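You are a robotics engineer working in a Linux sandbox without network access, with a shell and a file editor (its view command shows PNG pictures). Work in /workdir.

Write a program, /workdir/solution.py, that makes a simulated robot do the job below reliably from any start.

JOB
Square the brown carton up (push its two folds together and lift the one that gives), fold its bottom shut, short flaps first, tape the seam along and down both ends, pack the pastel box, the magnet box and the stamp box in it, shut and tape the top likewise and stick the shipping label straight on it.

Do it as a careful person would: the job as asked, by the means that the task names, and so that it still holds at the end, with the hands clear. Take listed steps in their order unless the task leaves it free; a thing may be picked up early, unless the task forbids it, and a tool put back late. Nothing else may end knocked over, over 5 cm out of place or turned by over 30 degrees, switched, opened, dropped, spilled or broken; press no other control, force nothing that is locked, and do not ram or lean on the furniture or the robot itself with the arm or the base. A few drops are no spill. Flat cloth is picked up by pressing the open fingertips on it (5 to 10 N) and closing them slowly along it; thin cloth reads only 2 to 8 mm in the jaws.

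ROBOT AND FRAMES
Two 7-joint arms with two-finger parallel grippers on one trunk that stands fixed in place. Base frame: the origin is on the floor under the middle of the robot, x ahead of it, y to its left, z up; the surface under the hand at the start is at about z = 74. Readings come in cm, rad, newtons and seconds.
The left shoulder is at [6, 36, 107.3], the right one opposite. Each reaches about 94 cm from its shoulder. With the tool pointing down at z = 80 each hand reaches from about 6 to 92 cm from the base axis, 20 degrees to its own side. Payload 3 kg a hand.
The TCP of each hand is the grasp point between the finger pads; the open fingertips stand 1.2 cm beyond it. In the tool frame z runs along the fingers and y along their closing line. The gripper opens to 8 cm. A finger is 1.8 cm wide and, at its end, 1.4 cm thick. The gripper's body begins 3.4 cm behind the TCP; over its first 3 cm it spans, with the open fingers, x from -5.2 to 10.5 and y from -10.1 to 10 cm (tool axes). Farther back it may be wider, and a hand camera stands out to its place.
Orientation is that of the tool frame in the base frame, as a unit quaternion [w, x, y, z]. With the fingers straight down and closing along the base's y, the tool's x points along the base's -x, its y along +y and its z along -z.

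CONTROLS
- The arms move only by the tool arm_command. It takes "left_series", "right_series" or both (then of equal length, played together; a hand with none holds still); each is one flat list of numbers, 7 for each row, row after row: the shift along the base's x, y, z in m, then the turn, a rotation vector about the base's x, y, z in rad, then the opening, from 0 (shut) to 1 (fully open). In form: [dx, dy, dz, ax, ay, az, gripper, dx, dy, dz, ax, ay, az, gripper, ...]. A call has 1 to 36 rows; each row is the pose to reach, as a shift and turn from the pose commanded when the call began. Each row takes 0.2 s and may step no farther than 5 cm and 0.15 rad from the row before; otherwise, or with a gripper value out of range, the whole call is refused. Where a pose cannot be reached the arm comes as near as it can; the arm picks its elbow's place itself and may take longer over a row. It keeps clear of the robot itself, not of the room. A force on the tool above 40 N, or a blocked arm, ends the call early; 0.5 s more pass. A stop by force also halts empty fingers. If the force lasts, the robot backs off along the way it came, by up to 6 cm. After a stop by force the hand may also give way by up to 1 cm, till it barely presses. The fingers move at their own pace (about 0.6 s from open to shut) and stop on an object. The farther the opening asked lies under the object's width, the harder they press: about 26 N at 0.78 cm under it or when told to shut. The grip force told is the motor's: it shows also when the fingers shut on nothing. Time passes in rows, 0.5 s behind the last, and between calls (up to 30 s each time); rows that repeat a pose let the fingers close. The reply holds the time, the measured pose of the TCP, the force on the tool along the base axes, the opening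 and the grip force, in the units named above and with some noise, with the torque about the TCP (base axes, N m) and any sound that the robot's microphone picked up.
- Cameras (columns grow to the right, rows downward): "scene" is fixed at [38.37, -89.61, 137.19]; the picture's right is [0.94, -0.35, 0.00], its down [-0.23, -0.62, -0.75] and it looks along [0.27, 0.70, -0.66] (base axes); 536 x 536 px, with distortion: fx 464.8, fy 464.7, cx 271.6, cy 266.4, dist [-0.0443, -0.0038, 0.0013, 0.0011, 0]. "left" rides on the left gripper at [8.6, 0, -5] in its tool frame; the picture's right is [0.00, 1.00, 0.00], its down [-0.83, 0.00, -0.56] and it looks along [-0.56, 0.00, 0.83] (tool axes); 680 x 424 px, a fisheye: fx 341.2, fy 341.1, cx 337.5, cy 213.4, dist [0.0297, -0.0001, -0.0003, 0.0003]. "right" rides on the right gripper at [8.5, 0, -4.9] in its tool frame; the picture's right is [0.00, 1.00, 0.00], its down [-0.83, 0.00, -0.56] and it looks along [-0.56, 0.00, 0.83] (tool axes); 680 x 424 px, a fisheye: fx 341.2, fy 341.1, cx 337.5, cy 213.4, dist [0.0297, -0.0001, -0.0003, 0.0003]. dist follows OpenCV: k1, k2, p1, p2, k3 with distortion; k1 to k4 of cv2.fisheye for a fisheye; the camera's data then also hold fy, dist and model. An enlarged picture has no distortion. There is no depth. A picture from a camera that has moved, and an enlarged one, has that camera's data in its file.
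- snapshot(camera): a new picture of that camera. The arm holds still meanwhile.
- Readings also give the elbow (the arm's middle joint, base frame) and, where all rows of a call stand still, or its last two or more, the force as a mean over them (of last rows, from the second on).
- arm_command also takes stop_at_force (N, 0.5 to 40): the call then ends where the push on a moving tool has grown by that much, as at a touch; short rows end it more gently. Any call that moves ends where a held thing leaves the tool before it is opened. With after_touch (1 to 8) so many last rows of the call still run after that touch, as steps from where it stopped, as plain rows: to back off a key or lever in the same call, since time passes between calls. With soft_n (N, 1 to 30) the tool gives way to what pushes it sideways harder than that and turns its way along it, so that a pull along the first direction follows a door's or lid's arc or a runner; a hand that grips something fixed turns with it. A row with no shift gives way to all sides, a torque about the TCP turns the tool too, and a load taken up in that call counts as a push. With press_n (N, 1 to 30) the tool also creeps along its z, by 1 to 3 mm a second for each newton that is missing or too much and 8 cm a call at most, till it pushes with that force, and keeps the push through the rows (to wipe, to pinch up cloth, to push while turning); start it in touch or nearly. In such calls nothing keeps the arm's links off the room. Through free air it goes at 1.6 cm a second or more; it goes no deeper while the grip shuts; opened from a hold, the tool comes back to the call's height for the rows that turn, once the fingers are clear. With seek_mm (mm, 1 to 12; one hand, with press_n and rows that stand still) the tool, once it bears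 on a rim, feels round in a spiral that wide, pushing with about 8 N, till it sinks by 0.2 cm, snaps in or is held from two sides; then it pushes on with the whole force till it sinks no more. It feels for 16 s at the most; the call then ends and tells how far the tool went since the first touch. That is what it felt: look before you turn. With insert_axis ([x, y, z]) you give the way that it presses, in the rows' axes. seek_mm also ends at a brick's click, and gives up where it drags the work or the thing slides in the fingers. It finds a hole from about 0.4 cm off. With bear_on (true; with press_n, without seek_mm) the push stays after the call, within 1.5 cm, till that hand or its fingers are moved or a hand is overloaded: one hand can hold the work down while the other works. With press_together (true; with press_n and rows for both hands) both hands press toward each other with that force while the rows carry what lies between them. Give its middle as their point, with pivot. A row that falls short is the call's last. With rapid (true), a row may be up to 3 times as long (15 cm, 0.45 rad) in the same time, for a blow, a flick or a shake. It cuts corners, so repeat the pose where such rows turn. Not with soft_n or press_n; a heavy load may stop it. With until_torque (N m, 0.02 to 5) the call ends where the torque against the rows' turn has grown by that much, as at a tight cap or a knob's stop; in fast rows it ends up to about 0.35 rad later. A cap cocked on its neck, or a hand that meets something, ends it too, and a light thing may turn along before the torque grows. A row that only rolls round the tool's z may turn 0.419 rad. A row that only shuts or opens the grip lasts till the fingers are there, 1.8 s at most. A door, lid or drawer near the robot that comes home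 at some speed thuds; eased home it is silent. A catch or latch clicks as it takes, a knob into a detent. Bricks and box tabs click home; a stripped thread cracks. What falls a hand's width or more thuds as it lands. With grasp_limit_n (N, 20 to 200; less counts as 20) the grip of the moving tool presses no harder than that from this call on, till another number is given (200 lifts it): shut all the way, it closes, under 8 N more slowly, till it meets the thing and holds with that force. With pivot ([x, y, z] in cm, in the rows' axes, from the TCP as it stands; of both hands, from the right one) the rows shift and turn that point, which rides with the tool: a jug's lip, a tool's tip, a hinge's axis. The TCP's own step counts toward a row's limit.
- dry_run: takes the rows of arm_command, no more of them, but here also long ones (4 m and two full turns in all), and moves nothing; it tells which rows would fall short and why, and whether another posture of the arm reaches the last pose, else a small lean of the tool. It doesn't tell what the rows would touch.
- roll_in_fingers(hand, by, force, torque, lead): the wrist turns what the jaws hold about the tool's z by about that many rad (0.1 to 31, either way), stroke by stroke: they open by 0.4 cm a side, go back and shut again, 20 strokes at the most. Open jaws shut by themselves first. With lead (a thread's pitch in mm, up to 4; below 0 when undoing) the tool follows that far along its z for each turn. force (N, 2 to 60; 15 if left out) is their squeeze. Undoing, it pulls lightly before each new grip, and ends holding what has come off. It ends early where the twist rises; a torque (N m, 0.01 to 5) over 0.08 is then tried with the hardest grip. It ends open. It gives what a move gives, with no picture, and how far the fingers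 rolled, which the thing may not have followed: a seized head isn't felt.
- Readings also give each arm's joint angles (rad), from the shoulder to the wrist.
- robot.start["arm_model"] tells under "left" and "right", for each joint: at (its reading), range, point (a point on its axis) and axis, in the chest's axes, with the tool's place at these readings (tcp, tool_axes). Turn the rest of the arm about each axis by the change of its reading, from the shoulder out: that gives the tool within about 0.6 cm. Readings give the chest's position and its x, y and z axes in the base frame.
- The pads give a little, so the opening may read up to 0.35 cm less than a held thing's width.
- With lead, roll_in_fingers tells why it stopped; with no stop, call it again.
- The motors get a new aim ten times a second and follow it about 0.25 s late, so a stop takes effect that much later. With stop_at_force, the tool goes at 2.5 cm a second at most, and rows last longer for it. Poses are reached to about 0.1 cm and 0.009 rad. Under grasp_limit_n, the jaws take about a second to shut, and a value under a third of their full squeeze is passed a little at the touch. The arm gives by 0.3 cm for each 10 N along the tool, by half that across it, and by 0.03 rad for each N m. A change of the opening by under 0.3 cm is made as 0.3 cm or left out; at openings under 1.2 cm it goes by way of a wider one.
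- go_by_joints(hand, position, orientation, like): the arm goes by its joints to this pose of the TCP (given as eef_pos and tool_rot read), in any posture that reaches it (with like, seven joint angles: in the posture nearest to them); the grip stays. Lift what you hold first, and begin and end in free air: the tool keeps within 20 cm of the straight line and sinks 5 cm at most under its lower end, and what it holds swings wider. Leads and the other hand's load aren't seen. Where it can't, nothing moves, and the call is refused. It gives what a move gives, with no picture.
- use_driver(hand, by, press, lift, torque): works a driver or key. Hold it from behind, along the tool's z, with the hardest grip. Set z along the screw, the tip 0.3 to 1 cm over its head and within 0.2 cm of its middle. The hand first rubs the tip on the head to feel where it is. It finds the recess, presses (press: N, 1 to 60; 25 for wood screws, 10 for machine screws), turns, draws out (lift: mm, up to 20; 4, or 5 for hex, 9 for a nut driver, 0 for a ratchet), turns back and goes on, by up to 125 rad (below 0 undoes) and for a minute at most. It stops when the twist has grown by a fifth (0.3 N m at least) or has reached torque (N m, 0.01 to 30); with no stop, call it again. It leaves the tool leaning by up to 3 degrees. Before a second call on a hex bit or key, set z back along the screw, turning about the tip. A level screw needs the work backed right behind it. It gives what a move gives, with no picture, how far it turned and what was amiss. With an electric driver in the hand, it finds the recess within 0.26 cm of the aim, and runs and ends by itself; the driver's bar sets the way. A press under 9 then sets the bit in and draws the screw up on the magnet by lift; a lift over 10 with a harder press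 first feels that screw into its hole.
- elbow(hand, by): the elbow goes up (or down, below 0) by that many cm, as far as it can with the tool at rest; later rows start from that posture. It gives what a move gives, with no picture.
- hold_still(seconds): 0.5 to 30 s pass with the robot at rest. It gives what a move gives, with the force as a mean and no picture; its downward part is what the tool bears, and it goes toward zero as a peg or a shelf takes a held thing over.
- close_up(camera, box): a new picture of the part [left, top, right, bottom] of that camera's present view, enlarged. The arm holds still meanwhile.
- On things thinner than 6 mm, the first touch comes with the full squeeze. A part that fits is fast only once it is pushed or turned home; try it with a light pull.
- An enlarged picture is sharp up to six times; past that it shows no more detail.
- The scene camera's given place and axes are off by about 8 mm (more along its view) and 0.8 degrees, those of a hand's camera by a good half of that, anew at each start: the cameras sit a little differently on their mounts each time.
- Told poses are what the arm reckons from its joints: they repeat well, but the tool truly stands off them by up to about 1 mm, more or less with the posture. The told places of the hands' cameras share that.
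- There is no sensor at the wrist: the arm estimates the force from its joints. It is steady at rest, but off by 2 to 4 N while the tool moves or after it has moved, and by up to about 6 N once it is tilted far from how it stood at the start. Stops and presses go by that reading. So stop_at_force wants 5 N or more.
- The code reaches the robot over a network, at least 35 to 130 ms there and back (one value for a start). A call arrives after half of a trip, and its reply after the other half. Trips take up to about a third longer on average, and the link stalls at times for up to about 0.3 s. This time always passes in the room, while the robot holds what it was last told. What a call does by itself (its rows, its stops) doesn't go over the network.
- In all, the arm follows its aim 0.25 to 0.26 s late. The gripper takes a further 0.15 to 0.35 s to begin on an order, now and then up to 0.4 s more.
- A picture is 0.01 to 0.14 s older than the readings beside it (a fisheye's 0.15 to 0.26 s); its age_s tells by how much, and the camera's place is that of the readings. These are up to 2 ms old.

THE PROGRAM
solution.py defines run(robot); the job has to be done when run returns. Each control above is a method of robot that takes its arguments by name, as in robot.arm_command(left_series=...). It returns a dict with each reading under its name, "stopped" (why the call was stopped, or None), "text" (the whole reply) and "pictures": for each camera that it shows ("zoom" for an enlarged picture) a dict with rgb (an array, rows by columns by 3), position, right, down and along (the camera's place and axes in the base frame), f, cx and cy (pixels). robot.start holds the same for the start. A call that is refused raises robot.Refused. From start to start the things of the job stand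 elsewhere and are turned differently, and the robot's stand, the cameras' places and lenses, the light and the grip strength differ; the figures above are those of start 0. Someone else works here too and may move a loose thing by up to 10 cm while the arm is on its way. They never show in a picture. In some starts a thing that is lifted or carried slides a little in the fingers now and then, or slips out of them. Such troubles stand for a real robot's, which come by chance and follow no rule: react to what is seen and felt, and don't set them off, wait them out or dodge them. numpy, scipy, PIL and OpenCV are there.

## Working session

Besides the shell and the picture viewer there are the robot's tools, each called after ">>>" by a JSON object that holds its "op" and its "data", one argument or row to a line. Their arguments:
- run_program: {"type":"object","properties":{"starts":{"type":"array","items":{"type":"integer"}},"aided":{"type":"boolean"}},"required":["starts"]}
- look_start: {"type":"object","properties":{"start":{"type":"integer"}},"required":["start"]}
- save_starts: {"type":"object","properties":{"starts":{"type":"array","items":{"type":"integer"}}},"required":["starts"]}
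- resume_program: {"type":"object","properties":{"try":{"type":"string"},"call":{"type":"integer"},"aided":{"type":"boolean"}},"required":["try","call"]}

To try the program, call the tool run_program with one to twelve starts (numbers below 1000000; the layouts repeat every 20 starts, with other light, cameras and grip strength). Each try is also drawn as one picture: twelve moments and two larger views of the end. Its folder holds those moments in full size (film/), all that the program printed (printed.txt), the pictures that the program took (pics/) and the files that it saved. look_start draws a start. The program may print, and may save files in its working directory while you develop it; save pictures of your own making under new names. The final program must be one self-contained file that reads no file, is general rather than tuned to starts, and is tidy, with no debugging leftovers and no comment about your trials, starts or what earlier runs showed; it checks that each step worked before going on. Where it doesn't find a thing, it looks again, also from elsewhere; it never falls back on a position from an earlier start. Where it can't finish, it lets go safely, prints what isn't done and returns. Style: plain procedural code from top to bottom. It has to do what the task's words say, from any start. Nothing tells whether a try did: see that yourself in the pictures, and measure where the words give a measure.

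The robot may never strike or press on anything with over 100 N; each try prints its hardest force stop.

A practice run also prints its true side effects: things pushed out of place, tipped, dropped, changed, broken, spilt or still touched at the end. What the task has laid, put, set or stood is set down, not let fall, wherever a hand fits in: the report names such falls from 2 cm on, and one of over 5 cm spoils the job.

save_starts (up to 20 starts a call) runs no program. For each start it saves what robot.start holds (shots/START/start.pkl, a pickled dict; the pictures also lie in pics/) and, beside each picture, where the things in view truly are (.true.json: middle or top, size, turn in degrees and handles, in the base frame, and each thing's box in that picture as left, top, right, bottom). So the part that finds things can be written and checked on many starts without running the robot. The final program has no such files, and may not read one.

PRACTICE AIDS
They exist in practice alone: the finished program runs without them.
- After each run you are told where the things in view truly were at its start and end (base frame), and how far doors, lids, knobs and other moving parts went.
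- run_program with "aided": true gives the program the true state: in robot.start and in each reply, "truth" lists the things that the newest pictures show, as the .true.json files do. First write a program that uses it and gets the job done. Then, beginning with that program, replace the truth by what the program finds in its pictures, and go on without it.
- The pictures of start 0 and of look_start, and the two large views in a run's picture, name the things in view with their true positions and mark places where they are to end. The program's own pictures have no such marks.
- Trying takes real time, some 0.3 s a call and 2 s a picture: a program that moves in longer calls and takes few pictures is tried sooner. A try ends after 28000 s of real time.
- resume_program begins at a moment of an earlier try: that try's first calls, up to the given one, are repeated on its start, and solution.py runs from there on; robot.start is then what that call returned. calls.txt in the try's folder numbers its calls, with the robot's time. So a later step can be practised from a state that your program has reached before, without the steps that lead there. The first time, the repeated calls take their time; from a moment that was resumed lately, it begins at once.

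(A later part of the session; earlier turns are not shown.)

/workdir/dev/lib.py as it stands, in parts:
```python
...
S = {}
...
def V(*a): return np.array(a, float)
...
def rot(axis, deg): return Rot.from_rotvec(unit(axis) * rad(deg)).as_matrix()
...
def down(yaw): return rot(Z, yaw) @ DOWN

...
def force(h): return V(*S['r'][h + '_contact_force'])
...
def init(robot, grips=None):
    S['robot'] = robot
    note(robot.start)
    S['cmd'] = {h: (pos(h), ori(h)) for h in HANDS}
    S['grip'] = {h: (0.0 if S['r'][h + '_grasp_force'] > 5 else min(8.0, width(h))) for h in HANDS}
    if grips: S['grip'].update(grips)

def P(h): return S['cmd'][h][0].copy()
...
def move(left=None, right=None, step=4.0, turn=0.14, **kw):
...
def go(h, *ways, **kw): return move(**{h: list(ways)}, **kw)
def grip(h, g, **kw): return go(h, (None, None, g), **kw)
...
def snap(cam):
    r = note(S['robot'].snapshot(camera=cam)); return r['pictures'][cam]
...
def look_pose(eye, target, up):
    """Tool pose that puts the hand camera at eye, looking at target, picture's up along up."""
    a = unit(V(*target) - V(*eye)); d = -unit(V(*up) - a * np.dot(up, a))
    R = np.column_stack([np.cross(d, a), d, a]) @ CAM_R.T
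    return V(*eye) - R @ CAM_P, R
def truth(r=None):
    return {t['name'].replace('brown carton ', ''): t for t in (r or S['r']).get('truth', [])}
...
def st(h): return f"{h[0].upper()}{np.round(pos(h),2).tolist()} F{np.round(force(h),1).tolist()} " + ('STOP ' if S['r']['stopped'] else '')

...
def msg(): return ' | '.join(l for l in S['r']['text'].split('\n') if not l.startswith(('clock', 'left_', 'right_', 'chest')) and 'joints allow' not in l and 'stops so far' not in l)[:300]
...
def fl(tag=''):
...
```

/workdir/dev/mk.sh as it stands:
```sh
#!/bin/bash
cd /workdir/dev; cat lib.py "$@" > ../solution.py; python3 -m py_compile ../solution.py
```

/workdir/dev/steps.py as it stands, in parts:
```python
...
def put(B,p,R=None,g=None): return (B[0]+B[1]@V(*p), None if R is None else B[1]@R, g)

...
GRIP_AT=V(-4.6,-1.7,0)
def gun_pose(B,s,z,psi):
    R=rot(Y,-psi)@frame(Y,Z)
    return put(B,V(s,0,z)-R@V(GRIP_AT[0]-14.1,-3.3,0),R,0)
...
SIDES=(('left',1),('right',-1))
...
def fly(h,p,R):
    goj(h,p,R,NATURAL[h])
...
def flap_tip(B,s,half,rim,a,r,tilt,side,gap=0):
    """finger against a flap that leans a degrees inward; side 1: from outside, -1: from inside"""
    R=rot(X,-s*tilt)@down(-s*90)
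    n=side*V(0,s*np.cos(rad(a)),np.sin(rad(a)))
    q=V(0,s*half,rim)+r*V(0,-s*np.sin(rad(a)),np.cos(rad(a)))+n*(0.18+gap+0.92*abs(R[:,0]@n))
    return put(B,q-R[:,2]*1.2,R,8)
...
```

```bash
cd /workdir; cat dev/steps.py
```

```text
TABLE=74.0
def box_frame():
    snap('scene')
    c,u,v=true_box(); c[2]=TABLE
    return c,np.column_stack([u,v,Z])
def put(B,p,R=None,g=None): return (B[0]+B[1]@V(*p), None if R is None else B[1]@R, g)

def short_flaps(B,rim):
    """rim: height of the long flaps' hinges"""
    ways={}
    for h,s in (('left',1),('right',-1)):
        R=rot(Y,s*10)@down(-90)
        out=R[:,1]*np.sign(R[0,1])*s
        def corner(d,z,k): return put(B,V(s*(11.15-d),2.0,rim-0.4+z)+out*k-R[:,2]*1.2,R,8)
        w=[corner(-2.2,12,5.4),corner(-2.2,5.5,5.4),corner(-0.2,5.5,5.4),corner(1.7,5.2,5.4),corner(3.4,4.2,5.4),corner(4.3,2.4,5.4),
           corner(3.0,0.2,4),corner(2.7,-1.6,4),corner(2.0,-2.8,4),corner(1.0,-3.3,4),corner(2.6,-2.2,4),corner(3.0,3,4),corner(1,10,4)]
        ways[h]=w
    move(left=ways['left'][:1],right=ways['right'][:1]); fl(st('left')+st('right')+msg())
    for a,b in ((1,3),(3,6),(6,8),(8,10),(10,13)):
        move(left=ways['left'][a:b],right=ways['right'][a:b],step=1.5); fl(f'{b} '+st('left')+st('right')+msg())

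def long_flaps(B,rim):
    ways={}
    for h,s in (('left',1),('right',-1)):
        R=rot(X,-s*30)@down(-s*90)
        def tip(a,r,gap=0):
            n=V(0,s*np.cos(rad(a)),np.sin(rad(a)))
            q=V(0,s*7.67,rim)+r*V(0,-s*np.sin(rad(a)),np.cos(rad(a)))+n*(0.18+gap+0.92*abs(R[:,0]@n))
            return put(B,q-R[:,2]*1.2,R,8)
        ways[h]=[tip(0,13,4),tip(0,5.7,2.5)]+[tip(a,5.7-a/100) for a in (0,15,30,45,60,75,90)]+[tip(45,5,3),tip(0,13,4)]
    move(left=ways['left'][:1],right=ways['right'][:1]); fl(st('left')+st('right')+msg())
    for a,b in ((1,5),(5,9),(9,11)):
        move(left=ways['left'][a:b],right=ways['right'][a:b],step=1.5); fl(f'{b} '+st('left')+st('right')+msg())

GRIP_AT=V(-4.6,-1.7,0)
def gun_pose(B,s,z,psi):
    R=rot(Y,-psi)@frame(Y,Z)
    return put(B,V(s,0,z)-R@V(GRIP_AT[0]-14.1,-3.3,0),R,0)
def tq(h): return f"T{np.round(S['r'][h+'_wrist_torque'],2).tolist()} "
def tp():
    for k,t in truth().items():
        if 'tape' in k or 'gun' in k: print('  ',{a:b for a,b in t.items() if a not in('box','foot_top_z')})

def inside_frame(beta):
    snap('scene'); T=truth()
    if 'inside' in T:
        t=T['inside']; y=(t['yaw']-beta+90)%180-90+beta
        return V(t['top'][0],t['top'][1],TABLE),rot(Z,y)
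    print('no inside',list(T)); S['uref']=rot(Z,beta)@X
    return box_frame()
SIDES=(('left',1),('right',-1))
def lean_press(B,s,z,tilt,gap):
    R=rot(X,-s*tilt)@down(-s*90)
    return put(B,V(0,s*(7.85+gap+0.92*abs(R[1,0])),z)-R[:,2]*1.2,R,8)
def slide(B,c,beta,z,tilt):
    move(**{h:[lean_press(B,s,max(z+10,23),tilt,3),lean_press(B,s,z,tilt,2)] for h,s in SIDES})
    move(**{h:[lean_press(B,s,z,tilt,-0.3)] for h,s in SIDES},step=0.6)
    b0=np.degrees(np.arctan2(B[1][1,0],B[1][0,0]))
    Bs=[(B[0]+(c-B[0])*f,rot(Z,b0+(beta-b0)*f)) for f in np.linspace(0.1,1,10)]
    move(**{h:[lean_press(b,s,z,tilt,-0.3) for b in Bs] for h,s in SIDES},step=1.5); print('slid',st('left'),st('right'),msg())
    B=Bs[-1]
    move(**{h:[lean_press(B,s,z,tilt,2),lean_press(B,s,z+8,tilt,3)] for h,s in SIDES})
    return B
def pad_press(B,s,at,a,gap,lift=0,el=13):
    """at: contact point (u,z) on the carton as it first stands; a: how far it is turned"""
    T=rot(Y,a); e=el*np.cos(rad(a))
    R=T@rot(X,-s*(90-e))@down(-s*90)
    mid=11.36*abs(np.sin(rad(a)))+8.94*abs(np.cos(rad(a)))+lift
    return put(B,T@V(at[0],s*(7.85+gap+0.75*abs(np.sin(rad(e)))),at[1]-8.94)+Z*mid-R[:,2]*1.2,R,8)
def turn_over(B):
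    def rep(t): print(t,[np.round(B[1].T@force(h),1).tolist() for h in HANDS],msg()[:80],jt('left'),jt('right'))
    for at,a0 in (((-4,15.9),0),((-4,8.9),90)):
        def both(*ws): return {h:[pad_press(B,s,at,*w) for w in ws] for h,s in SIDES}
        move(**both((a0,2.0))); move(**both((a0,-0.6)),step=0.6); rep('sq')
        move(**both((a0,-0.6,1.5),*[(a0+k,-0.6,1.5) for k in range(10,91,10)]),step=2.5); rep('turned')
        move(**both((a0+90,-0.6,0.1)),step=0.5); rep('down'); snap('scene'); trf('wall')
        move(**both((a0+90,2.0)),step=1)
    move(**both((180,4,12,45)))
def splay(B,rim,amax):
    W={}
    for h,s in SIDES:
        def tip(a,r,tilt,gap=0):
            R=rot(X,-s*tilt)@down(-s*90)
            n=V(0,-s*np.cos(rad(a)),np.sin(rad(a)))
            q=V(0,s*7.67,rim)+r*V(0,s*np.sin(rad(a)),np.cos(rad(a)))+n*(0.18+gap+0.92*abs(R[:,0]@n))
            return put(B,q-R[:,2]*1.2,R,8)
        W[h]=[tip(0,13,25,2.5),tip(0,5.9,25,2.0)]+[tip(a,5.7,25-a/8,max(0,25-a)*0.03) for a in np.linspace(0,amax,9)]+[tip(50,6,20,3),tip(0,13,25)]
    for a,b in ((0,2),(2,7),(7,11),(11,13)):
        move(**{h:W[h][a:b] for h in W},step=1.5 if a else 4); fl(f'{b} '+st('left')+st('right')+msg())
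NATURAL={'left':[0.6,0.4,0.1,1.7,0,1.0,-0.8],'right':[0.0,0.2,0,2.0,0,1.0,-0.8]}
def fly(h,p,R):
    goj(h,p,R,NATURAL[h])
def pack_R(w,phi):
    return frame(-Z*np.cos(rad(phi))+w*np.sin(rad(phi)),w)
def pack(B,name,floor,phi,off,first=False):
    t=ITEMS[name]; c=V(*t['centre']); L,Wd,H=t['size']
    az=np.degrees(np.arctan2(c[1]-36,c[0]-6))
    a=az+180+((t['yaw']-az+195)%180-195)
    w=rot(Z,a)@X; R=pack_R(w,phi); g=c+w*off; g[2]=TABLE+H-0.3
    fly('left',g+Z*22,R); go('left',(g+Z*5,R,min(8,Wd+2.2)),(g,),step=2.5); print(name,st('left'),msg())
    grip('left',0); go('left',(g+Z*3,),step=1); go('left',(g+Z*24,)); print(width('left'),st('left'),jt('left'),msg())
    w=-B[1][:,1]; R=pack_R(w,phi); p=B[0]+w*(off+(0.4 if first else 0.4))+Z*(floor+H-0.3)
    go('left',(V(*p[:2],TABLE+25),R)); print(st('left'),jt('left'),msg()); snap('left')
    go('left',(p+Z*8,),step=2); fl(st('left')+msg())
    go('left',(p-Z*0.3,),step=1,stop_at_force=6); fl(st('left')+str(np.round(pos('left')-p,2))+msg()[:60])
    grip('left',Wd+1.2); snap('left'); go('left',(V(*p[:2],TABLE+25),),step=2.5); snap('left'); print(truth().get(name)); fl()

ITEMS={'pastel box':dict(centre=[35.9,8.7,75.3],yaw=-77,size=[11,4.8,2.6]),'magnet box':dict(centre=[46,-1.3,75.6],yaw=80,size=[8.2,5,3.2]),'stamp box':dict(centre=[59,-2.4,75.8],yaw=85,size=[6.6,4.6,3.6])}
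def flap_tip(B,s,half,rim,a,r,tilt,side,gap=0):
    """finger against a flap that leans a degrees inward; side 1: from outside, -1: from inside"""
    R=rot(X,-s*tilt)@down(-s*90)
    n=side*V(0,s*np.cos(rad(a)),np.sin(rad(a)))
    q=V(0,s*half,rim)+r*V(0,-s*np.sin(rad(a)),np.cos(rad(a)))+n*(0.18+gap+0.92*abs(R[:,0]@n))
    return put(B,q-R[:,2]*1.2,R,8)
def splay2(B,half,rim,amax,tilt,hold=0):
    W={}
    for h,s in SIDES:
        def tip(a,r,t,gap=0): return flap_tip(B,s,half,rim,-a,r,t,-1,gap)
        W[h]=[tip(0,13,tilt,2.5),tip(0,5.9,tilt,2.0)]+[tip(a,5.7,tilt*max(0,1-a/90),max(0,tilt-a)*0.03) for a in np.linspace(0,amax,9)]+[tip(amax/2,6,5,3),tip(0,13,tilt)]
    for a,b in ((0,2),(2,7),(7,11),(11,13)):
        move(**{h:W[h][a:b] for h in W},step=1.5 if a else 4); fl(f'{b} '+st('left')+st('right')+msg())
        if b==11 and hold: S['robot'].hold_still(seconds=hold)
def pack2(B,name,floor,phi,voff,drop,yaw=0):
    t=ITEMS[name]; c=V(*t['centre']); L,Wd,H=t['size']
    az=np.degrees(np.arctan2(c[1]-36,c[0]-6))
    a=az+180+((t['yaw']+yaw-az+195)%180-195)
    w=rot(Z,a)@X; R=pack_R(w,phi); g=c+w*t.get('off',0); g[2]=TABLE+H+0.15
    fly('left',g+Z*22,R); snap('left'); t2=truth().get(name); print(t2 and t2['centre'])
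    if t2: g[:2]+=(V(*t2['centre'])-c)[:2]
    go('left',(g+Z*5,R,min(8,Wd+2.2)),(g,),step=2.5); print(name,st('left'),msg())
    grip('left',0); go('left',(g+Z*3,),step=1); go('left',(g+Z*24,)); print(width('left'),st('left'),msg())
    w=-B[1][:,1]; R=pack_R(w,phi); p=B[0]+w*voff+Z*(floor+H+0.15+drop)
    go('left',(V(*p[:2],TABLE+25),R)); snap('left')
    go('left',(p+Z*4,),step=2); fl(st('left')+msg())
    go('left',(p,),step=1,stop_at_force=8); snap('left'); fl(st('left')+str(np.round(pos('left')-p,2))+msg()[:60]); print(truth().get(name,{}).get('foot_top_z'))
    grip('left',Wd+1.2); go('left',(V(*p[:2],TABLE+25),),step=2.5); snap('left'); t=truth().get(name); print(t and (t['centre'],t['yaw'],t['tilt'])); fl()
    c,u,v=true_box(); return V(c[0],c[1],TABLE),B[1]
def short2(B,rim,a0,hold):
    W={}; o=max(0,7.5*np.sin(rad(-a0)))
    for h,s in SIDES:
        R=rot(Y,s*10)@down(-90)
        out=R[:,1]*np.sign(R[0,1])*s
        def corner(d,z,k): return put(B,V(s*(11.15-d),2.0 if rim>15 else 0,rim-0.4+z)+out*k-R[:,2]*1.2,R,8)
        W[h]=[corner(-2.2-o,12,5.4),corner(-2.2-o,5.5,5.4),corner(-0.2,5.5,5.4),corner(1.7,5.2,5.4),corner(3.4,4.2,5.4),corner(4.3,2.4,5.4),
           corner(3.0,0.2,4),corner(2.7,-1.6,4),corner(2.0,-2.8,4),corner(1.0,-3.3,4),corner(2.6,-2.2,4),corner(3.0,3,4),corner(1,10,4)]
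    for h in HANDS: fly(h,W[h][0][0]+Z*3,W[h][0][1])
    for a,b in ((0,1),(1,6),(6,10),(10,13)):
        move(**{h:W[h][a:b] for h in W},step=1.5 if a else 4); fl(f'{b} '+st('left')+st('right')+msg())
        if b==10: S['robot'].hold_still(seconds=hold)
def long2(B,rim,a0,hold):
    W={}
    for h,s in SIDES:
        def edge(a,gap):
            t=float(np.interp(a,(-70,-10),(0,30))); R=rot(X,-s*t)@down(-s*90)
            q=V(0,s*7.67,rim)+7.5*V(0,-s*np.sin(rad(a)),np.cos(rad(a)))
            return put(B,q+R[:,0]*(1.1+gap)+R[:,2]*0.6,R,8)
        def tip(a,r,gap=0): return flap_tip(B,s,7.67,rim,a,r,30,1,gap)
        e=edge(a0,1.8)
        W[h]=[(e[0]+Z*10,e[1],8),e]+[edge(a,0) for a in np.linspace(a0,-15,5)]+[tip(a,5.7-a/100) for a in (0,15,30,45,60,75,90)]+[tip(45,5,3),tip(0,13,4)]
    for h in HANDS: fly(h,W[h][0][0]+Z*3,W[h][0][1])
    for a,b in ((0,1),(1,4),(4,8),(8,14),(14,16)):
        move(**{h:W[h][a:b] for h in W},step=1.5 if a else 4); fl(f'{b} '+st('left')+st('right')+msg())
        if b==14: S['robot'].hold_still(seconds=hold)
```

```bash
cd /workdir/dev; for f in e2 e6 e7 e11 e13 e19 e20 e23 e27 e29; do echo "## $f"; cat $f.py; done; cat kin.py k4.py util.py mont.py
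```

```text
## e2
TABLE=74.0
def fold_poses(xc,sB,zB,af,ar,tl,trr,sq):
    A=V(xc,sB+22*np.cos(rad(af)),zB+22*np.sin(rad(af))); C=V(xc,sB-15*np.cos(rad(ar)),zB+15*np.sin(rad(ar)))
    th=af+ar; u=unit(A-C)
    bis=V(0,np.cos(rad((af-ar)/2)),np.sin(rad((af-ar)/2)))
    out=0.35*np.sin(rad(th/2))
    RL=rot(X,-tl)@down(-90); RR=rot(X,trr)@down(90)
    pl=A+bis*out-u*sq-RL@V(-0.92,0,0.9); pr=C-bis*out+u*sq-RR@V(-0.92,0,0.55)
    return (pl,RL),(pr,RR)
def run(robot):
    init(robot)
    sB=(P('left')[1]+P('right')[1])/2-3.5; xc=45
    steps=[(3,0,0,0,0.6,0.1),(6,0,0,0,0.6,0.15),(13,0,0,0,0.6,0.15),(18,6,0,0,0.3,0.1),(24,16,0,0,0.2,0.2),(32,28,0,5,0.2,0.2),(45,45,5,12,0.15,0.2),(54,54,9,16,0.15,0.2),(62.5,62.5,14,20,0.15,0.2),(50,58,11,16,0.15,0.0),(36,54,11,12,0.15,0.0),(22,54,13,10,0.15,0.0),(10,56,15,8,0.15,0.0),(2,58,15,8,0.15,0.1)]
    L,Rr=zip(*[fold_poses(xc,sB,TABLE+0.35+up,af,ar,tl,trr,sq) for af,ar,tl,trr,sq,up in steps])
    move(left=L[:9],right=Rr[:9],step=1.0); tr(st('left')+st('right'))
    for l,r in zip(L[9:],Rr[9:]):
        move(left=[l],right=[r],step=1.0); tr(st('left')+st('right'))
    move(left=[(P('left')+V(0,1.5,0.5),),(P('left')+V(0,6,20),)],right=[(P('right')+V(0,-5,-2),),(P('right')+V(0,-12,12),)],step=2); snap('scene'); tr(); trf('back','front')
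## e6
TABLE=74.0
def run(robot):
    init(robot)
    a=30; z=V(np.cos(rad(a)),-np.sin(rad(a)),0); R=frame(z,Y)
    g=V(32.65+1.2,-20.0,87.9)
    move(left=[(V(32,-12,100),down(-60),3),(g-6*z,R,3),(g,R,3)],right=[(V(40,-50,110),down(90),3),(None,),(None,)]); print(st('left'),jt('left'),msg())
    grip('left',0); tr(st('left')+str(width('left')))
    xc,yc=50,-24
    th=62.5
    def gl(th): return V(xc+(15*np.sin(rad(th))+0.35)/2,yc+8-7.5*np.cos(rad(th)),TABLE+24.1)
    def gr(th): return V(xc-(15*np.sin(rad(th))+0.35)/2,yc-8+7.5*np.cos(rad(th)),TABLE+24.1)
    W=[]
    for f in range(15,91,15):
        p=g+(gl(th)-g)*f/90; p[2]=TABLE+24.1*np.sin(rad(f))+13.9*np.cos(rad(f))+2
        W.append((p,rot(Y,f)@R))
    go('left',*W,step=3); tr(st('left')); trf('wall')
    go('left',(gl(th)+Z*0.1,),step=1); snap('scene'); tr(st('left')); trf('wall','front bottom')
    RR=rot(X,25)@down(90)
    go('right',(gr(th)-RR[:,2]*6,RR,4),(gr(th),RR,4)); print(st('right'),jt('right'),msg())
    grip('right',0); tr(st('right')+str(width('right')))
    for t in [90,120,140,160]:
        ts=np.linspace(th,t,5)[1:]; th=t
        move(left=[(gl(k)+Z*.4,) for k in ts],right=[(gr(k)+Z*.4,) for k in ts],step=2); tr(f"{t} "+st('left')+st('right'))
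    snap('scene')
    ts=np.linspace(160,88,9)[1:]
    move(left=[(gl(k)+Z*.2,) for k in ts],right=[(gr(k)+Z*.2,) for k in ts],step=2); tr(f"{t} "+st('left')+st('right'))
    move(left=[(None,None,3)],right=[(None,None,3)])
    move(left=[(P('left')-O('left')[:,2]*8,)],right=[(P('right')-O('right')[:,2]*8,)]); snap('scene'); tr(); trf('wall')
## e7
TABLE=74.0
def run(robot):
    init(robot)
    a=30; z=V(np.cos(rad(a)),-np.sin(rad(a)),0); R=frame(z,Y)
    g=V(32.65+1.2,-20.0,87.9)
    xc,yc=50,-24
    th=65
    def gl(th): return V(xc+(15*np.sin(rad(th))+0.35)/2,yc+8-7.5*np.cos(rad(th)),TABLE+24.1)
    def gr(th): return V(xc-(15*np.sin(rad(th))+0.35)/2,yc-8+7.5*np.cos(rad(th)),TABLE+24.1)
    RR=rot(X,25)@down(90)
    go('right',(gr(67.7)-RR[:,2]*6,RR,4),(gr(67.7),RR,4)); print(st('right'),jt('right'),msg())
    grip('right',0); tr(st('right')+str(width('right')))
    for t in [90,120,140,160]:
        ts=np.linspace(th,t,5)[1:]; th=t
        move(left=[(gl(k)+Z*.4,) for k in ts],right=[(gr(k)+Z*.4,) for k in ts],step=2); tr(f"{t} "+st('left')+st('right'))
    snap('scene')
    ts=np.linspace(160,88,9)[1:]
    move(left=[(gl(k)+Z*.2,) for k in ts],right=[(gr(k)+Z*.2,) for k in ts],step=2); tr(f"{t} "+st('left')+st('right'))
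    move(left=[(None,None,3)],right=[(None,None,3)])
    move(left=[(P('left')-O('left')[:,2]*8,)],right=[(P('right')-O('right')[:,2]*8,)]); snap('scene'); tr(); trf('wall')
## e11
def run(robot):
    init(robot,{'left':0,'right':0})
    c0=V(50,-24.2,0); c1=V(45,-23,0)
    W={h:[(P(h)+Z*1,)]+[(c0+(c1-c0)*f/60+rot(Z,-f)@(P(h)-c0)+Z*1,rot(Z,-f)@O(h)) for f in range(10,61,10)] for h in HANDS}
    for h in HANDS: W[h].append((W[h][-1][0]-Z*1.1,))
    move(**W,step=2); print(st('left'),st('right'),msg())
    move(left=[(None,None,3)],right=[(None,None,3)])
    move(**{h:[(P(h)-O(h)[:,2]*8,)] for h in HANDS})
    B=box_frame(); fl('yawed')
    short_flaps(B,17.7)
    B=box_frame(); fl('short')
    long_flaps(B,17.7)
    c=V(47.9,-60.6,76.9); G=rot(Z,10)
    g=c+G@GRIP_AT
    go('right',(g+Z*15,down(10),6),(g,)); grip('right',0); snap('right'); tp()
    go('right',(g+Z*28,))
    B=box_frame(); fl('long')
    RH=rot(Z,45)@rot(X,-30)@down(-90)
    def hold(z): return put(B,V(-5,0,z+0.46)-RH[:,2]*1.2,RH,8)
    go('left',hold(26),hold(18.6),step=2); fl(st('left')+msg())
    go('left',hold(17.0),step=0.5,stop_at_force=12); fl(st('left')+msg())
    go('right',gun_pose(B,16,24,-5),gun_pose(B,14.5,13,-5)); fl(st('right')+tq('right')+msg()); snap('scene'); snap('right'); tp()
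## e13
def gun_err(B):
    t=truth().get('red tape gun')
    if not t: return ''
    d=V(*t['centre'])-V(*t['handles'][0]); d=O('right').T@d; h=ori('right').T@(V(*t['handles'][0])-pos('right'))
    d=ori('right').T@(V(*t['centre'])-V(*t['handles'][0]))
    return f"gun z{np.degrees(np.arctan2(d[1],-d[0]))-10.9:.0f} y{np.degrees(np.arctan2(d[2],-d[0])):.0f} h{np.round(h,1).tolist()} "
def run(robot):
    init(robot,{'left':8,'right':8})
    c=V(47.9,-60.6,76.9); G=rot(Z,10)
    g=c+G@GRIP_AT
    go('right',(g+Z*22,down(10),6),(g,),grasp_limit_n=200); grip('right',0); snap('right'); print(S['r']['right_grasp_force'])
    go('right',(g+Z*3,),step=0.7); go('right',(g+Z*28,),step=2)
    B=box_frame(); fl('long'); print(gun_err(B),tq('right'))
    RH=rot(Z,45)@rot(X,-30)@down(-90)
    def hold(z): return put(B,V(-5,0,z+0.46)-RH[:,2]*1.2,RH,8)
    go('left',hold(26),hold(18.6),step=2)
    go('left',hold(17.2),step=0.5); fl(st('left')+msg())
    go('right',gun_pose(B,16,24,5),gun_pose(B,14.5,13,5),step=2.5,turn=0.1); print(st('right')+tq('right')+gun_err(B))
    def run_to(*a):
        go('right',*[gun_pose(B,*w) for w in a],step=0.8,turn=0.06); print(a[-1],f"F{np.round(B[1].T@force('right'),1).tolist()} T{np.round(B[1].T@V(*S['r']['right_wrist_torque']),2).tolist()} w{width('right')} "+gun_err(B)+msg()[:60])
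    run_to((12.6,13,5)); run_to((11.6,13,5)); run_to((11.6,17,5)); snap('scene'); print(list(truth()))
    run_to((11.5,18.5,5),(10.8,18.9,5),(9,18.9,10)); run_to((4,18.9,15)); snap('scene'); fl()
    RS=rot(X,-45)@down(-90)
    def side(z): return put(B,V(2,6,z+0.65)-RS[:,2]*1.2,RS,8)
    go('left',hold(22),side(23),side(18.6),step=2); fl(); go('left',side(17.2),step=0.5); fl(st('left')+msg())
    run_to((-4,18.9,20)); run_to((-10.5,18.9,30)); run_to((-11.6,18.8,45),(-12.3,17.8,55)); run_to((-12.2,13,55)); snap('scene')
    run_to((-12.2,13,42)); run_to((-12.6,13,33)); run_to((-13,12,25)); snap('scene'); tp()
    run_to((-17,12,25)); snap('scene')
    go('left',side(28)); snap('left'); fl(); print(list(truth()))
## e19
def run(robot):
    init(robot,{'left':8,'right':0})
    B=(V(48.55,-20.55,74),rot(Z,20))
    def run_to(*a,step=0.8,turn=0.06,q=False):
        go('right',*[gun_pose(B,*w) for w in a],step=step,turn=turn)
        F=B[1].T@force('right')
        if not q or 'snap' in msg(): print(' ',a[-1],f"F{F[0]:.0f},{F[2]:.0f}",msg()[:30],end=';')
        return 'snap' in msg()
    def lay(first=False):
        if not first: run_to((-20,16.4,40),(-14,16.4,58),step=2,turn=0.12,q=True); run_to((-12.5,16.4,58),q=True)
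        run_to((-12.5,13.4,58)); run_to((-13.3,13.4,58),q=True)
    def fallback():
        if run_to((-17,12,50),(-27,12,15),step=2,turn=0.12): return
        for p in (0,-10,-20,-30,-40):
            if run_to((-27,12,p)): return
        for s in (-27.7,-28.4,-31):
            if run_to((s,12,-40)): return
    print('T1',end=''); lay(True); run_to((-13.2,13.4,46),q=True)
    if not run_to((-13.2,8.6,46),step=2.5): fallback()
    print('\nT2',end=''); lay(); run_to((-13.4,13.4,35),q=True)
    if not run_to((-13.4,10.6,35),step=1.5): fallback()
    print('\nT3',end=''); lay(); run_to((-13.8,13.4,22),q=True)
    if not (run_to((-13.8,12.7,22)) or run_to((-13.8,12.2,22)) or run_to((-13.8,11.7,22))): fallback()
    print('\nT4',end=''); lay(); fallback()
    print('\nT5',end=''); lay(); run_to((-13.3,9,58),q=True)
    if not (run_to((-13.3,9,44)) or run_to((-13.3,7.5,44),step=2)): fallback()
    fl()
## e20
def press(B,s,z,tilt,gap,cam=1):
    R=rot(X,-s*tilt)@down(-s*90*cam)
    return put(B,V(0,s*(7.85+gap+0.92*abs(R[1,0])),z)-R[:,2]*1.2,R,8)
def run(robot):
    init(robot,{'left':8,'right':0})
    B=(V(48.55,-20.55,74),rot(Z,20))
    def run_to(*a,step=0.8,turn=0.06):
        go('right',*[gun_pose(B,*w) for w in a],step=step,turn=turn)
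        F=B[1].T@force('right')
        print(' ',a[-1],f"F{F[0]:.0f},{F[2]:.0f}",msg()[:30],end=';')
        return 'snap' in msg()
    run_to((-12.5,13.4,58)); run_to((-13.3,13.4,58))
    if not run_to((-13.8,13.4,22)): run_to((-17,12,50),(-27,12,15),step=2,turn=0.12)
    run_to((-18,14,22),(-18,26,22),step=2,turn=0.12)
    go('left',(P('left')+V(0,8,14),))
    c=V(47.9,-60.6,76.9); g=c+rot(Z,10)@GRIP_AT
    go('right',(g+Z*24,down(10)),(g+Z*2,),step=3,turn=0.1); snap('right'); tp()
    go('right',(g-Z*0.5,),step=0.5,stop_at_force=6); print(st('right'),g); grip('right',5); go('right',(g+Z*20,)); snap('right'); tp()
    B=box_frame(); fl('taped')
    def both(B,z,tilt,gap,cam=1): return {h:[press(B,s,z,tilt,gap,cam)] for h,s in (('left',1),('right',-1))}
    move(**both(B,24,45,6)); move(**both(B,12,45,2)); fl(st('left')+st('right')+msg())
    move(**both(B,12,45,-0.35),step=0.5); fl(st('left')+st('right')+msg())
    B1=(V(50,-21,74),rot(Z,-10))
    move(**both(B,17,45,-0.35),step=1.5); fl(st('left')+st('right')+msg())
    def mix(f): return (B[0]+(B1[0]-B[0])*f,rot(Z,-30*f)@B[1])
    move(**{h:[press(mix(f),s,17+4*f,45+45*f,-0.35) for f in np.linspace(0.1,1,10)] for h,s in (('left',1),('right',-1))}); fl(st('left')+st('right')+msg()); trf('wall'); print(jt('left'),jt('right'))
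    for a in range(2):
        move(**{h:[(P(h),rot(B1[1][:,1],k)@O(h)) for k in (45,90)] for h in HANDS}); print(st('left')+st('right')+msg(),jt('left'),jt('right')); snap('scene')
    trf('wall')
    move(**{h:[press(B1,s,21-9*f,90-45*f,-0.35,-1) for f in np.linspace(0.1,1,10)] for h,s in (('left',1),('right',-1))}); fl(st('left')+st('right')+msg()); trf('wall')
    move(**both(B1,6.2,45,-0.35,-1),step=1); fl(st('left')+st('right')+msg()); trf('wall'); snap('scene')
## e23
def run(robot):
    init(robot,{'left':8,'right':8})
    B=inside_frame(20); print(B)
    B=slide(B,V(52,-23,74),-10,15,30); print(inside_frame(-10))
    turn_over(B)
    B=inside_frame(-10); print(B); fl()
    B=slide(B,V(52,-23,74),60,13,45); B=inside_frame(60); print(B)
    splay(B,10.4,90); snap('scene'); fl(); print(inside_frame(60))
    print(robot.dry_run(left_series=[0.1,0,0,0,0,0,1, 0.6,0,0,0,0,0,1, 0,0,0,0,0,3,1]))
## e27
def run(robot):
    init(robot,{'left':8,'right':8})
    B=(V(52.2,-22.6,74),rot(Z,60.5)); S['uref']=B[1][:,0]; snap('scene')
    splay2(B,7.67,10.4,128,25,2)
    B2=(B[0],rot(Z,-90)@B[1])
    splay2(B2,11.17,9.9,38,8)
    go('right',(V(45,-55,108),down(30)))
    B=inside_frame(60); print(B[0])
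    R=down(13); g=V(35.9,8.7,77.8)
    fly('left',g+Z*20,R); go('left',(g+Z*1.5,R,2.5)); go('left',(g-Z*0.15,),step=0.5); print(st('left'))
    go('left',(g+V(-3,-1,-0.15),),step=1); snap('left'); print(st('left')); go('left',(P('left')+Z*15,)); snap('left'); print(truth().get('pastel box'))
    ITEMS['pastel box'].update(truth()['pastel box'])
    B=pack2(B,'pastel box',0.35,15,0.3,0.5)
    B=pack2(B,'magnet box',2.95,15,0.3,0)
    B=pack2(B,'stamp box',6.15,15,0,0)
## e29
def run(robot):
    init(robot,{'left':5.8,'right':0})
    B=(V(50.9,-22.3,74),rot(Z,56.5)); S['uref']=B[1][:,0]; snap('scene')
    short2(B,10.3,-15,5)
    B=inside_frame(60); print(B[0])
    long2(B,10.3,-72,3)
    B=inside_frame(60); print(B[0]); fl()
    B=slide(B,V(52,-24,74),18,8.5,28); B=inside_frame(18); print(B[0]); fl(); trf('box')
from lib import *
import pickle
AM=pickle.load(open('/workdir/shots/0/start.pkl','rb'))['arm_model']
CH=V(0,0,107.3)
def _r(a,t):
    K=np.array([[0,-a[2],a[1]],[a[2],0,-a[0]],[-a[1],a[0],0]]); return np.eye(3)+np.sin(t)*K+(1-np.cos(t))*K@K
MD={h:dict(at=V(*AM[h]['at']),pt=np.array(AM[h]['point'])+CH,ax=np.array([unit(a) for a in AM[h]['axis']]),tcp=V(*AM[h]['tcp'])+CH,R=np.array(AM[h]['tool_axes']).T,rng=np.array(AM[h]['range'])) for h in HANDS}
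def fk(h,q):
    m=MD[h]; R=np.eye(3); t=np.zeros(3); pts=[]; axs=[]
    for i in range(7):
        pts.append(R@m['pt'][i]+t); axs.append(R@m['ax'][i])
        Ri=_r(m['ax'][i],q[i]-m['at'][i]); t=R@(m['pt'][i]-Ri@m['pt'][i])+t; R=R@Ri
    return R@m['tcp']+t,R@m['R'],np.array(pts),np.array(axs)
def ik(h,p,R,q0,it=60,null=0.05):
    q=V(*q0); rng=MD[h]['rng']; mid=rng.mean(1); half=(rng[:,1]-rng[:,0])/2
    for k in range(it):
        pp,RR,pts,axs=fk(h,q)
        e=np.r_[(p-pp)/30,rotvec(R@RR.T)]
        J=np.vstack([np.cross(axs,pp-pts).T/30,axs.T])
        Ji=J.T@np.linalg.inv(J@J.T+1e-3*np.eye(6))
        g=-((q-mid)/half)**5
        d=Ji@e+(np.eye(7)-np.linalg.pinv(J)@J)@g*(null if k<it-8 else 0)
        n=np.abs(d).max()
        q=np.clip(q+d*min(1,0.3/max(n,1e-9)),rng[:,0],rng[:,1])
        if n<1e-4: break
    pp,RR,pts,axs=fk(h,q)
    return q,np.linalg.norm(p-pp)+30*np.linalg.norm(rotvec(R@RR.T))
HOME={'left':V(0.6,0.4,0.1,1.7,0,1.0,0.6),'right':V(0.1,0.1,0,2.1,0,1.0,0.1)}
def follow(h,poses,q0=None,show=True):
    q=HOME[h] if q0 is None else q0; res=[]
    p0,R0,_,_=fk(h,q)
    for w in poses:
        p,R=w[0],w[1]
        a=rotvec(R@R0.T); n=int(max(1,np.linalg.norm(p-p0)/4,np.linalg.norm(a)/0.15)); worst=0; mm=9
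        for k in range(1,n+1):
            q,e=ik(h,p0+(p-p0)*k/n,Rot.from_rotvec(a*k/n).as_matrix()@R0,q,it=20); worst=max(worst,e)
            rng=MD[h]['rng']; mm=min(mm,np.minimum(q-rng[:,0],rng[:,1]-q).min())
        _,_,pts,_=fk(h,q)
        if show: print(h[0],np.round(p,0),'q',np.round(q,2),f'err {worst:.1f} margin {mm:.2f} wrist',np.round(pts[4],0),'elbow',np.round(pts[3],0))
        res.append((q,worst,mm,pts)); p0,R0=p,R
    return res
from kin import *
import sys
exec(open('/workdir/dev/steps.py').read())
def segd(a,b,c,d):
    t=np.linspace(0,1,8)[:,None]; A=a+(b-a)*t; C=c+(d-c)*t
    return np.linalg.norm(A[:,None]-C[None],axis=2).min()
def caps(h,q):
    p,R,pts,_=fk(h,q)
    return [(pts[1],pts[3],7),(pts[3],pts[4],6.5),(pts[4],p-R[:,2]*20.7,5.5),(p-R[:,2]*26,p-R[:,2]*12,5)]
def ev(W):
    res={h:follow(h,W[h],show=False) for h in W}
    err=max(x[1] for h in res for x in res[h][1:]); mar=min(np.minimum(x[0]-MD[h]['rng'][:,0],MD[h]['rng'][:,1]-x[0]).min() for h in res for x in res[h])
    d=99
    if len(W)==2:
        for a,b in zip(res['left'],res['right']):
            d=min(d,min(segd(x[0],x[1],y[0],y[1])-x[2]-y[2] for x in caps('left',a[0]) for y in caps('right',b[0])))
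    return f"{'X' if err>0.3 else ' '}{mar:.2f}/{d:2.0f}"
def short(B,sl,cam):
    W={}
    for h,s in (('left',sl),('right',-sl)):
        R=rot(Y,s*10)@down(cam); out=R[:,1]*np.sign(R[0,1])*s
        def corner(d,z,k): return put(B,V(s*(11.15-d),0,17.3+z)+out*k-R[:,2]*1.2,R,8)
        W[h]=[corner(-2.2,12,5.4),corner(-2.2,5.5,5.4),corner(4.3,2.4,5.4),corner(1,-10,4)]
    return W
def longf(B):
    W={}
    for h,s in (('left',1),('right',-1)):
        R=rot(X,-s*30)@down(-s*90)
        W[h]=[put(B,V(0,s*a,z),R) for a,z in ((12,30),(11,24),(3,19),(3,12),(15,13))]
    return W
def tape(B):
    RH=rot(Z,45)@rot(X,-30)@down(-90); RS=rot(X,-45)@down(-90)
    hold=put(B,V(-5,0,18.7),RH); side=put(B,V(2,6.8,18.7),RS)
    out=[]
    for dz in (0,-7.4):
        r=[gun_pose(B,s,z+dz,p) for s,z,p in ((16,24,5),(11.6,13,5),(10.8,18.9,5),(4,18.9,15),(-4,18.9,20),(-12,18.7,58),(-12.5,13.4,60),(-13.8,13.4,22))]
        l=[(w[0]+Z*dz,w[1]) for w in [hold]*4+[side]*4]
        out.append({'left':l,'right':r})
    return {h:out[0][h]+out[1][h] for h in HANDS}
def over(B):
    W={}
    for h,s in (('left',1),('right',-1)):
        R0=rot(X,-s*90)@down(-s*90)
        def ps(a,z,el=12): return put(B,V(0,s*9,z),rot(X,s*el)@rot(Y,a)@R0)
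        W[h]=[ps(0,25,45),ps(0,16),ps(45,22),ps(90,15),ps(135,20),ps(180,9),ps(180,25,45)]
    return W
def pack(B,s):
    R=rot(X,s*28)@down(-s*90)
    return {'left':[put(B,V(0,s*2,28),R),put(B,V(0,s*2,27),R),put(B,V(0,s*2,3),R)]}
for c in ((50,-12),(50,-21),(55,-15),(52,-29),(56,-27),(61,-24),(61,-14)):
    print(c,'   short L+ cam-90, L- cam-90, L- cam90 | long | tape | over | pack +v, -v')
    for beta in (-45,-30,-15,0,15,30,45,60,90):
        B=(V(*c,74),rot(Z,beta))
        print(f'{beta:4d}',ev(short(B,1,-90)) if beta>=15 else ' '*8,ev(short(B,-1,-90)) if beta<=0 else ' '*8,'|',ev(longf(B)),'|',ev(tape(B)) if -30<=beta<=60 else ' '*8,'|',ev(over(B)) if beta<=15 else ' '*8,'|',ev(pack(B,1))[:5],ev(pack(B,-1))[:5],flush=True)
from lib import *
import json,glob
def load(f):
    c=json.load(open(f[:-4]+'.json'))
    for k in ('position','right','down','along'): c[k]=np.array(c[k])
    c['rgb']=np.ascontiguousarray(cv2.imread(f)[...,::-1]); return c
def save(im,f='/workdir/pics/m.png'): cv2.imwrite(f,np.ascontiguousarray(im[...,::-1]))
def rect(pic,o,a,b,ra,rb,res,grid=1):
    """columns along a, rows along -b"""
    A=np.arange(ra[0],ra[1],res); B=np.arange(rb[1],rb[0],-res)
    im=np.ascontiguousarray(sample(pic,o+A[None,:,None]*a+B[:,None,None]*b))
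    if grid:
        for u in range(int(np.ceil(ra[0])),int(ra[1])+1,grid):
            for v in range(int(np.ceil(rb[0])),int(rb[1])+1,grid):
                big=(u%5==0 and v%5==0)
                cv2.circle(im,(int(round((u-ra[0])/res)),int(round((rb[1]-v)/res))),2 if big else 1,(255,0,255) if big else (0,0,255),-1)
                if big: cv2.putText(im,f'{u},{v}',(int((u-ra[0])/res)+3,int((rb[1]-v)/res)-3),0,0.35,(0,255,0),1)
    return im
import sys,glob
from PIL import Image, ImageDraw
# usage: mont.py cols width files...
cols=int(sys.argv[1]); w=int(sys.argv[2]); fs=sys.argv[3:]
ims=[Image.open(f).convert('RGB') for f in fs]
ims=[im.resize((w,int(im.size[1]*w/im.size[0])),Image.LANCZOS) for im in ims]
rows=[ims[i:i+cols] for i in range(0,len(ims),cols)]
H=[max(i.size[1] for i in r) for r in rows]
W=Image.new('RGB',(cols*w,sum(H)))
y=0;k=0
for r,h in zip(rows,H):
    for j,im in enumerate(r):
        W.paste(im,(j*w,y)); ImageDraw.Draw(W).text((j*w+3,y+3),fs[k].split('/')[-1][:-4],fill=(0,255,255)); k+=1
    y+=h
W.save('/workdir/pics/m.png'); print(W.size)
```

```bash
cd /workdir; ls runs | tail -20; ls runs/038_start12; tail -5 runs/038_start12/calls.txt | cut -c1-200; cat shots/12/pics/*scene*.true.json | head -c 6000
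```

```text
019_start12
020_start12
021_start12
022_start12
023_start12
024_start12
025_start12
026_start12
027_start12
028_start12
029_start12
030_start12
031_start12
032_start12
033_start12
034_start12
035_start12
036_start12
037_start12
038_start12
calls.txt
film
film.png
pics
printed.txt
solution.py
258 468.8 s arm_command
259 471.5 s arm_command
260 472.9 s arm_command
261 473.0 s snapshot
262 473.1 s snapshot
{"time_s": 0.0, "things": [{"name": "brown carton", "centre": [45.3, -21.1, 74.2], "size": [22.0, 10.1, 0.4], "yaw": -91.0, "tilt": 0, "foot_top_z": [74.0, 74.3]}, {"name": "pastel box", "centre": [35.9, 8.7, 75.3], "size": [11.0, 4.8, 2.6], "yaw": -77.0, "tilt": 0, "foot_top_z": [74.0, 76.6], "box": [156, 244, 166, 261]}, {"name": "brown carton inside", "top": [40.8, -21.0, 81.8], "size": [20.8, 13.8], "yaw": -91.0}, {"name": "magnet box", "centre": [46.0, -1.3, 75.6], "size": [8.2, 5.0, 3.2], "yaw": 80.0, "tilt": 0, "foot_top_z": [74.0, 77.2], "box": [185, 240, 216, 266]}, {"name": "stamp box", "centre": [59.0, -2.4, 75.8], "size": [6.6, 4.6, 3.6], "yaw": 85.0, "tilt": 0, "foot_top_z": [74.0, 77.6], "box": [222, 210, 252, 239]}, {"name": "shipping label", "centre": [51.2, 12.8, 81.5], "size": [7.6, 11.4, 0.0], "yaw": -90.0, "tilt": 0, "foot_top_z": [81.4, 81.6]}, {"name": "brown carton back top flap", "centre": [53.8, -36.3, 75.1], "handles": [[56.8, -36.3, 75.1]], "moves": "turns", "axis": [0.02, 1.0, 0.0], "pivot": [50.0, -36.2, 75.1], "now": 0.0, "shut_open": [90.0, 0.0], "box": [277, 274, 363, 340]}, {"name": "brown carton back wall", "centre": [44.9, -36.1, 75.1], "moves": "turns", "axis": [-1.0, 0.02, 0.0], "pivot": [44.7, -47.1, 74.9], "now": 178.0, "shut_open": [90.0, 0.0], "box": [246, 289, 343, 368]}, {"name": "carton leaflet", "centre": [76.6, -24.3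, 87.3], "size": [42.0, 19.3, 26.5], "yaw": -90.0, "tilt": 0, "foot_top_z": [74.0, 100.5], "box": [260, 113, 437, 298]}, {"name": "brown carton right wall", "centre": [44.9, -39.6, 74.4], "moves": "turns", "axis": [-1.0, 0.02, 0.0], "pivot": [45.0, -32.1, 74.3], "now": 2.0, "shut_open": [90.0, 0.0], "box": [314, 343, 342, 368]}, {"name": "brown carton front top flap", "centre": [54.1, -21.3, 74.2], "handles": [[57.1, -21.3, 74.2]], "moves": "turns", "axis": [-0.02, -1.0, 0.0], "pivot": [50.3, -21.2, 74.2], "now": 0.0, "shut_open": [90.0, 0.0], "box": [257, 245, 296, 289]}, {"name": "brown carton left top flap", "centre": [53.8, -17.8, 74.8], "handles": [[56.8, -17.8, 74.8]], "moves": "turns", "axis": [0.02, 1.0, -0.03], "pivot": [50.0, -17.7, 74.8], "now": 0.0, "shut_open": [90.0, 0.0], "box": [235, 245, 295, 289]}, {"name": "label feeder", "centre": [53.8, 12.8, 77.7], "size": [12.0, 11.8, 7.5], "yaw": -90.0, "tilt": 0, "foot_top_z": [74.0, 81.5]}, {"name": "brown carton left wall", "centre": [45.3, -17.6, 74.8], "moves": "turns", "axis": [-1.0, 0.02, 0.0], "pivot": [45.2, -25.1, 74.9], "now": 2.0, "shut_open": [90.0, 0.0], "box": [207, 259, 275, 311]}, {"name": "brown carton back bottom flap", "centre": [36.1, -35.9, 75.1], "handles": [[33.0, -39.4, 75.1]], "moves": "turns", "axis": [-0.02, -1.0, 0.0], "pivot": [39.9, -36.0, 75.1], "now": 0.0, "shut_open": [90.0, 0.0], "box": [224, 312, 313, 387]}, {"name": "brown carton right bottom flap", "centre": [36.4, -39.4, 74.4], "handles": [[33.5, -37.0, 74.4]], "moves": "turns", "axis": [0.02, 1.0, -0.03], "pivot": [40.2, -39.5, 74.4], "now": -0.0, "shut_open": [90.0, 0.0], "box": [246, 350, 313, 387]}]}
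```

```bash
cd /workdir; python3 dev/mont.py 3 530 start0/pics/000_scene.png runs/038_start12/film/$(ls runs/038_start12/film | tail -1) shots/12/pics/000_left.png; ls runs/038_start12/film runs/038_start12/pics | head -40; cat runs/038_start12/printed.txt | tail -8 | cut -c1-400
```

```text
(1590, 530)
runs/038_start12/film:
00_354s.png
01_375s.png
02_396s.png
03_418s.png
04_423s.png
05_445s.png
06_445s.png
07_466s.png
08_466s.png
09_473s.png
10_473s.png
11_473s.png

runs/038_start12/pics:
299_left.json
299_left.png
300_scene.json
300_scene.png
308_scene.json
308_scene.png
309_scene.json
309_scene.png
318_scene.json
318_scene.png
319_scene.json
319_scene.png
324_scene.json
324_scene.png
325_scene.json
325_scene.png
no inside ['brown carton', 'pastel box', 'magnet box', 'stamp box', 'shipping label', 'back top flap', 'front top flap', 'back wall', 'left top flap', 'right top flap', 'carton leaflet', 'left wall', 'right wall', 'back bottom flap', 'front bottom flap', 'left bottom flap']
[ 50.88481537 -22.27209097  74.        ]
 c[50.9, -22.3, 0.0] y58 th89 b:90,?,90,90 t:94,96,34,31 
slid L[49.19, -15.31, 83.42] F[-3.8, 5.6, -0.2]  R[54.86, -32.8, 83.58] F[1.8, -5.6, -1.0]  
no inside ['brown carton', 'pastel box', 'magnet box', 'stamp box', 'shipping label', 'back top flap', 'front top flap', 'back wall', 'right top flap', 'left top flap', 'front bottom flap', 'back bottom flap', 'right wall', 'left wall', 'right bottom flap', 'left bottom flap']
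[ 52.20500512 -24.01509479  74.        ]
 c[52.2, -24.0, 0.0] y18 th89 b:90,90,90,90 t:94,96,34,31 
mb:[52.6, -23.4, 78.5] pb:[52.4, -24.3, 75.6] sb:[52.7, -26.1, 81.9]
```

View /workdir/pics/m.png

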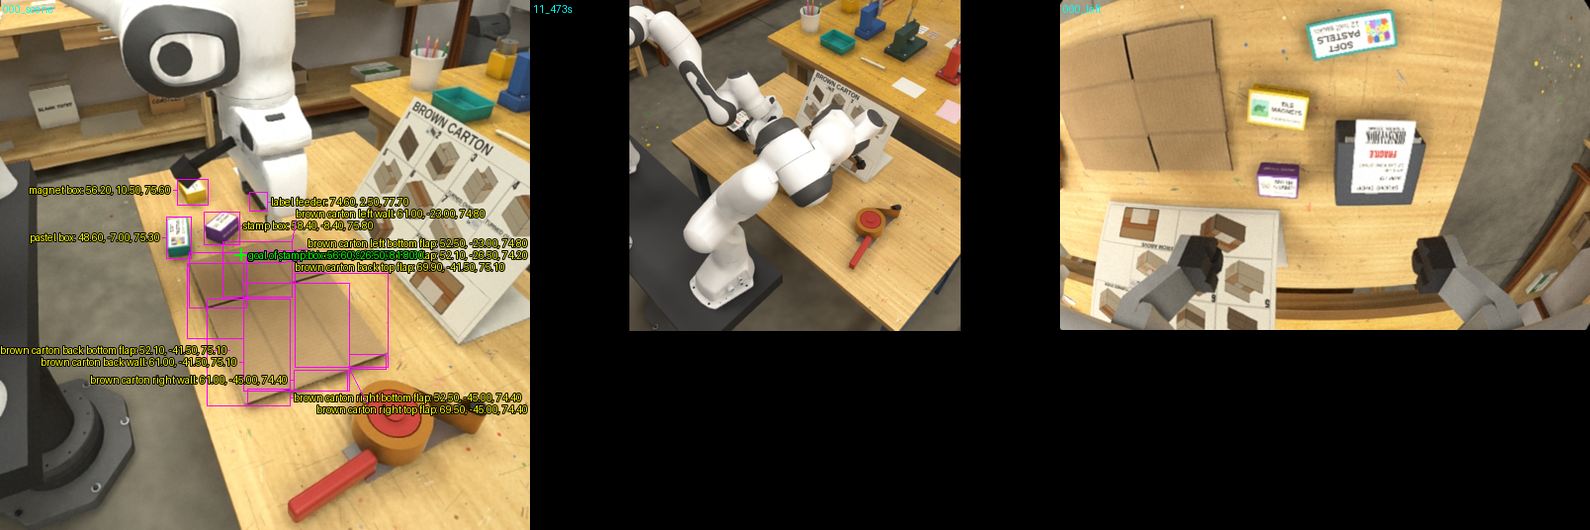

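```bash
cd /workdir/dev; cat > e30.py <<'EOF'
def run(robot):
    init(robot,{'left':8,'right':8})
    B=(V(52.2,-24.0,74),rot(Z,18)); S['uref']=B[1][:,0]; rim=10.3
    W={}
    for h,s in SIDES:
        def tip(a,r,gap=0): return flap_tip(B,s,7.67,rim,a,r,30,1,gap)
        W[h]=[tip(20,10,3),tip(20,5.5,1)]+[tip(a,5.7-a/100) for a in (30,45,60,75,90)]+[tip(45,5,3),tip(20,10,4)]
    move(**{h:W[h][:1] for h in W})
    for hold in (4,8,16):
        move(**{h:W[h][1:7] for h in W},step=1.5); fl(st('left')+st('right'))
        robot.hold_still(seconds=hold)
        move(**{h:W[h][7:] for h in W},step=1.5); snap('scene'); fl(f'hold {hold}')
        robot.hold_still(seconds=15); snap('scene'); fl('later')
    c=V(48.1,-60.5,76.9); g=c+rot(Z,11)@GRIP_AT
    go('right',(P('right')+V(0,-10,12),))
    fly('right',g+Z*22,down(11)); go('right',(g,None,6)); grip('right',0); print(S['r']['right_grasp_force'])
    go('right',(g+Z*3,),step=0.7); go('right',(g+Z*28,),step=2)
    RH=rot(Z,45)@rot(X,-30)@down(-90); dz=-7.4
    def hold(z): return put(B,V(-5,0,z+dz+0.46)-RH[:,2]*1.2,RH,8)
    go('left',hold(28)); go('left',hold(18.6),step=1.5); fl()
    go('left',hold(17.2),step=0.5); snap('scene'); fl(st('left')+msg())
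    def run_to(*a,step=0.8,turn=0.06):
        go('right',*[gun_pose(B,s,z+dz,p) for s,z,p in a],step=step,turn=turn)
        F=B[1].T@force('right')
        print(' ',a[-1],f"F{F[0]:.0f},{F[2]:.0f}",msg()[:30],end=';')
        return 'snap' in msg()
    run_to((16,26,5),(14.5,13,5),step=2.5,turn=0.1)
    run_to((11.6,13,5)); run_to((11.6,17,5)); run_to((11.5,18.5,5),(10.8,18.9,5),(9,18.9,10)); run_to((4,18.9,15)); snap('scene'); fl()
    RS=rot(X,-45)@down(-90)
    def side(z): return put(B,V(2,6,z+dz+0.65)-RS[:,2]*1.2,RS,8)
    go('left',hold(22),side(23),side(18.6),step=2); fl(); go('left',side(17.2),step=0.5); fl(st('left')+msg())
    run_to((-4,18.9,20)); run_to((-10.5,18.9,30)); run_to((-11.3,19,45),(-12,18.7,58),(-12.4,18.7,62)); run_to((-12.9,17.8,62),(-12.9,14.6,62)); run_to((-12.5,13.4,58)); run_to((-13.3,13.4,58))
    run_to((-13.8,13.4,22)); run_to((-18,14,22),(-18,30,22),step=2,turn=0.12)
    go('left',(P('left')+V(0,8,14),))
    go('right',(g+Z*24,down(11)),(g+Z*2,),step=3,turn=0.1)
    go('right',(g-Z*0.5,),step=0.5,stop_at_force=6); grip('right',5); go('right',(g+Z*20,))
    p,R=look_pose(B[0]+B[1]@V(-22,0,30),B[0]+Z*8,Z); fly('right',p,R); snap('right')
    p,R=look_pose(B[0]+B[1]@V(10,0,36),B[0]+B[1]@V(10,0,8),-B[1][:,0]); fly('right',V(45,-55,110),down(0)); snap('scene'); fl(); print(list(truth()))
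EOF
./mk.sh steps.py e30.py
```

```text
(no output)
```

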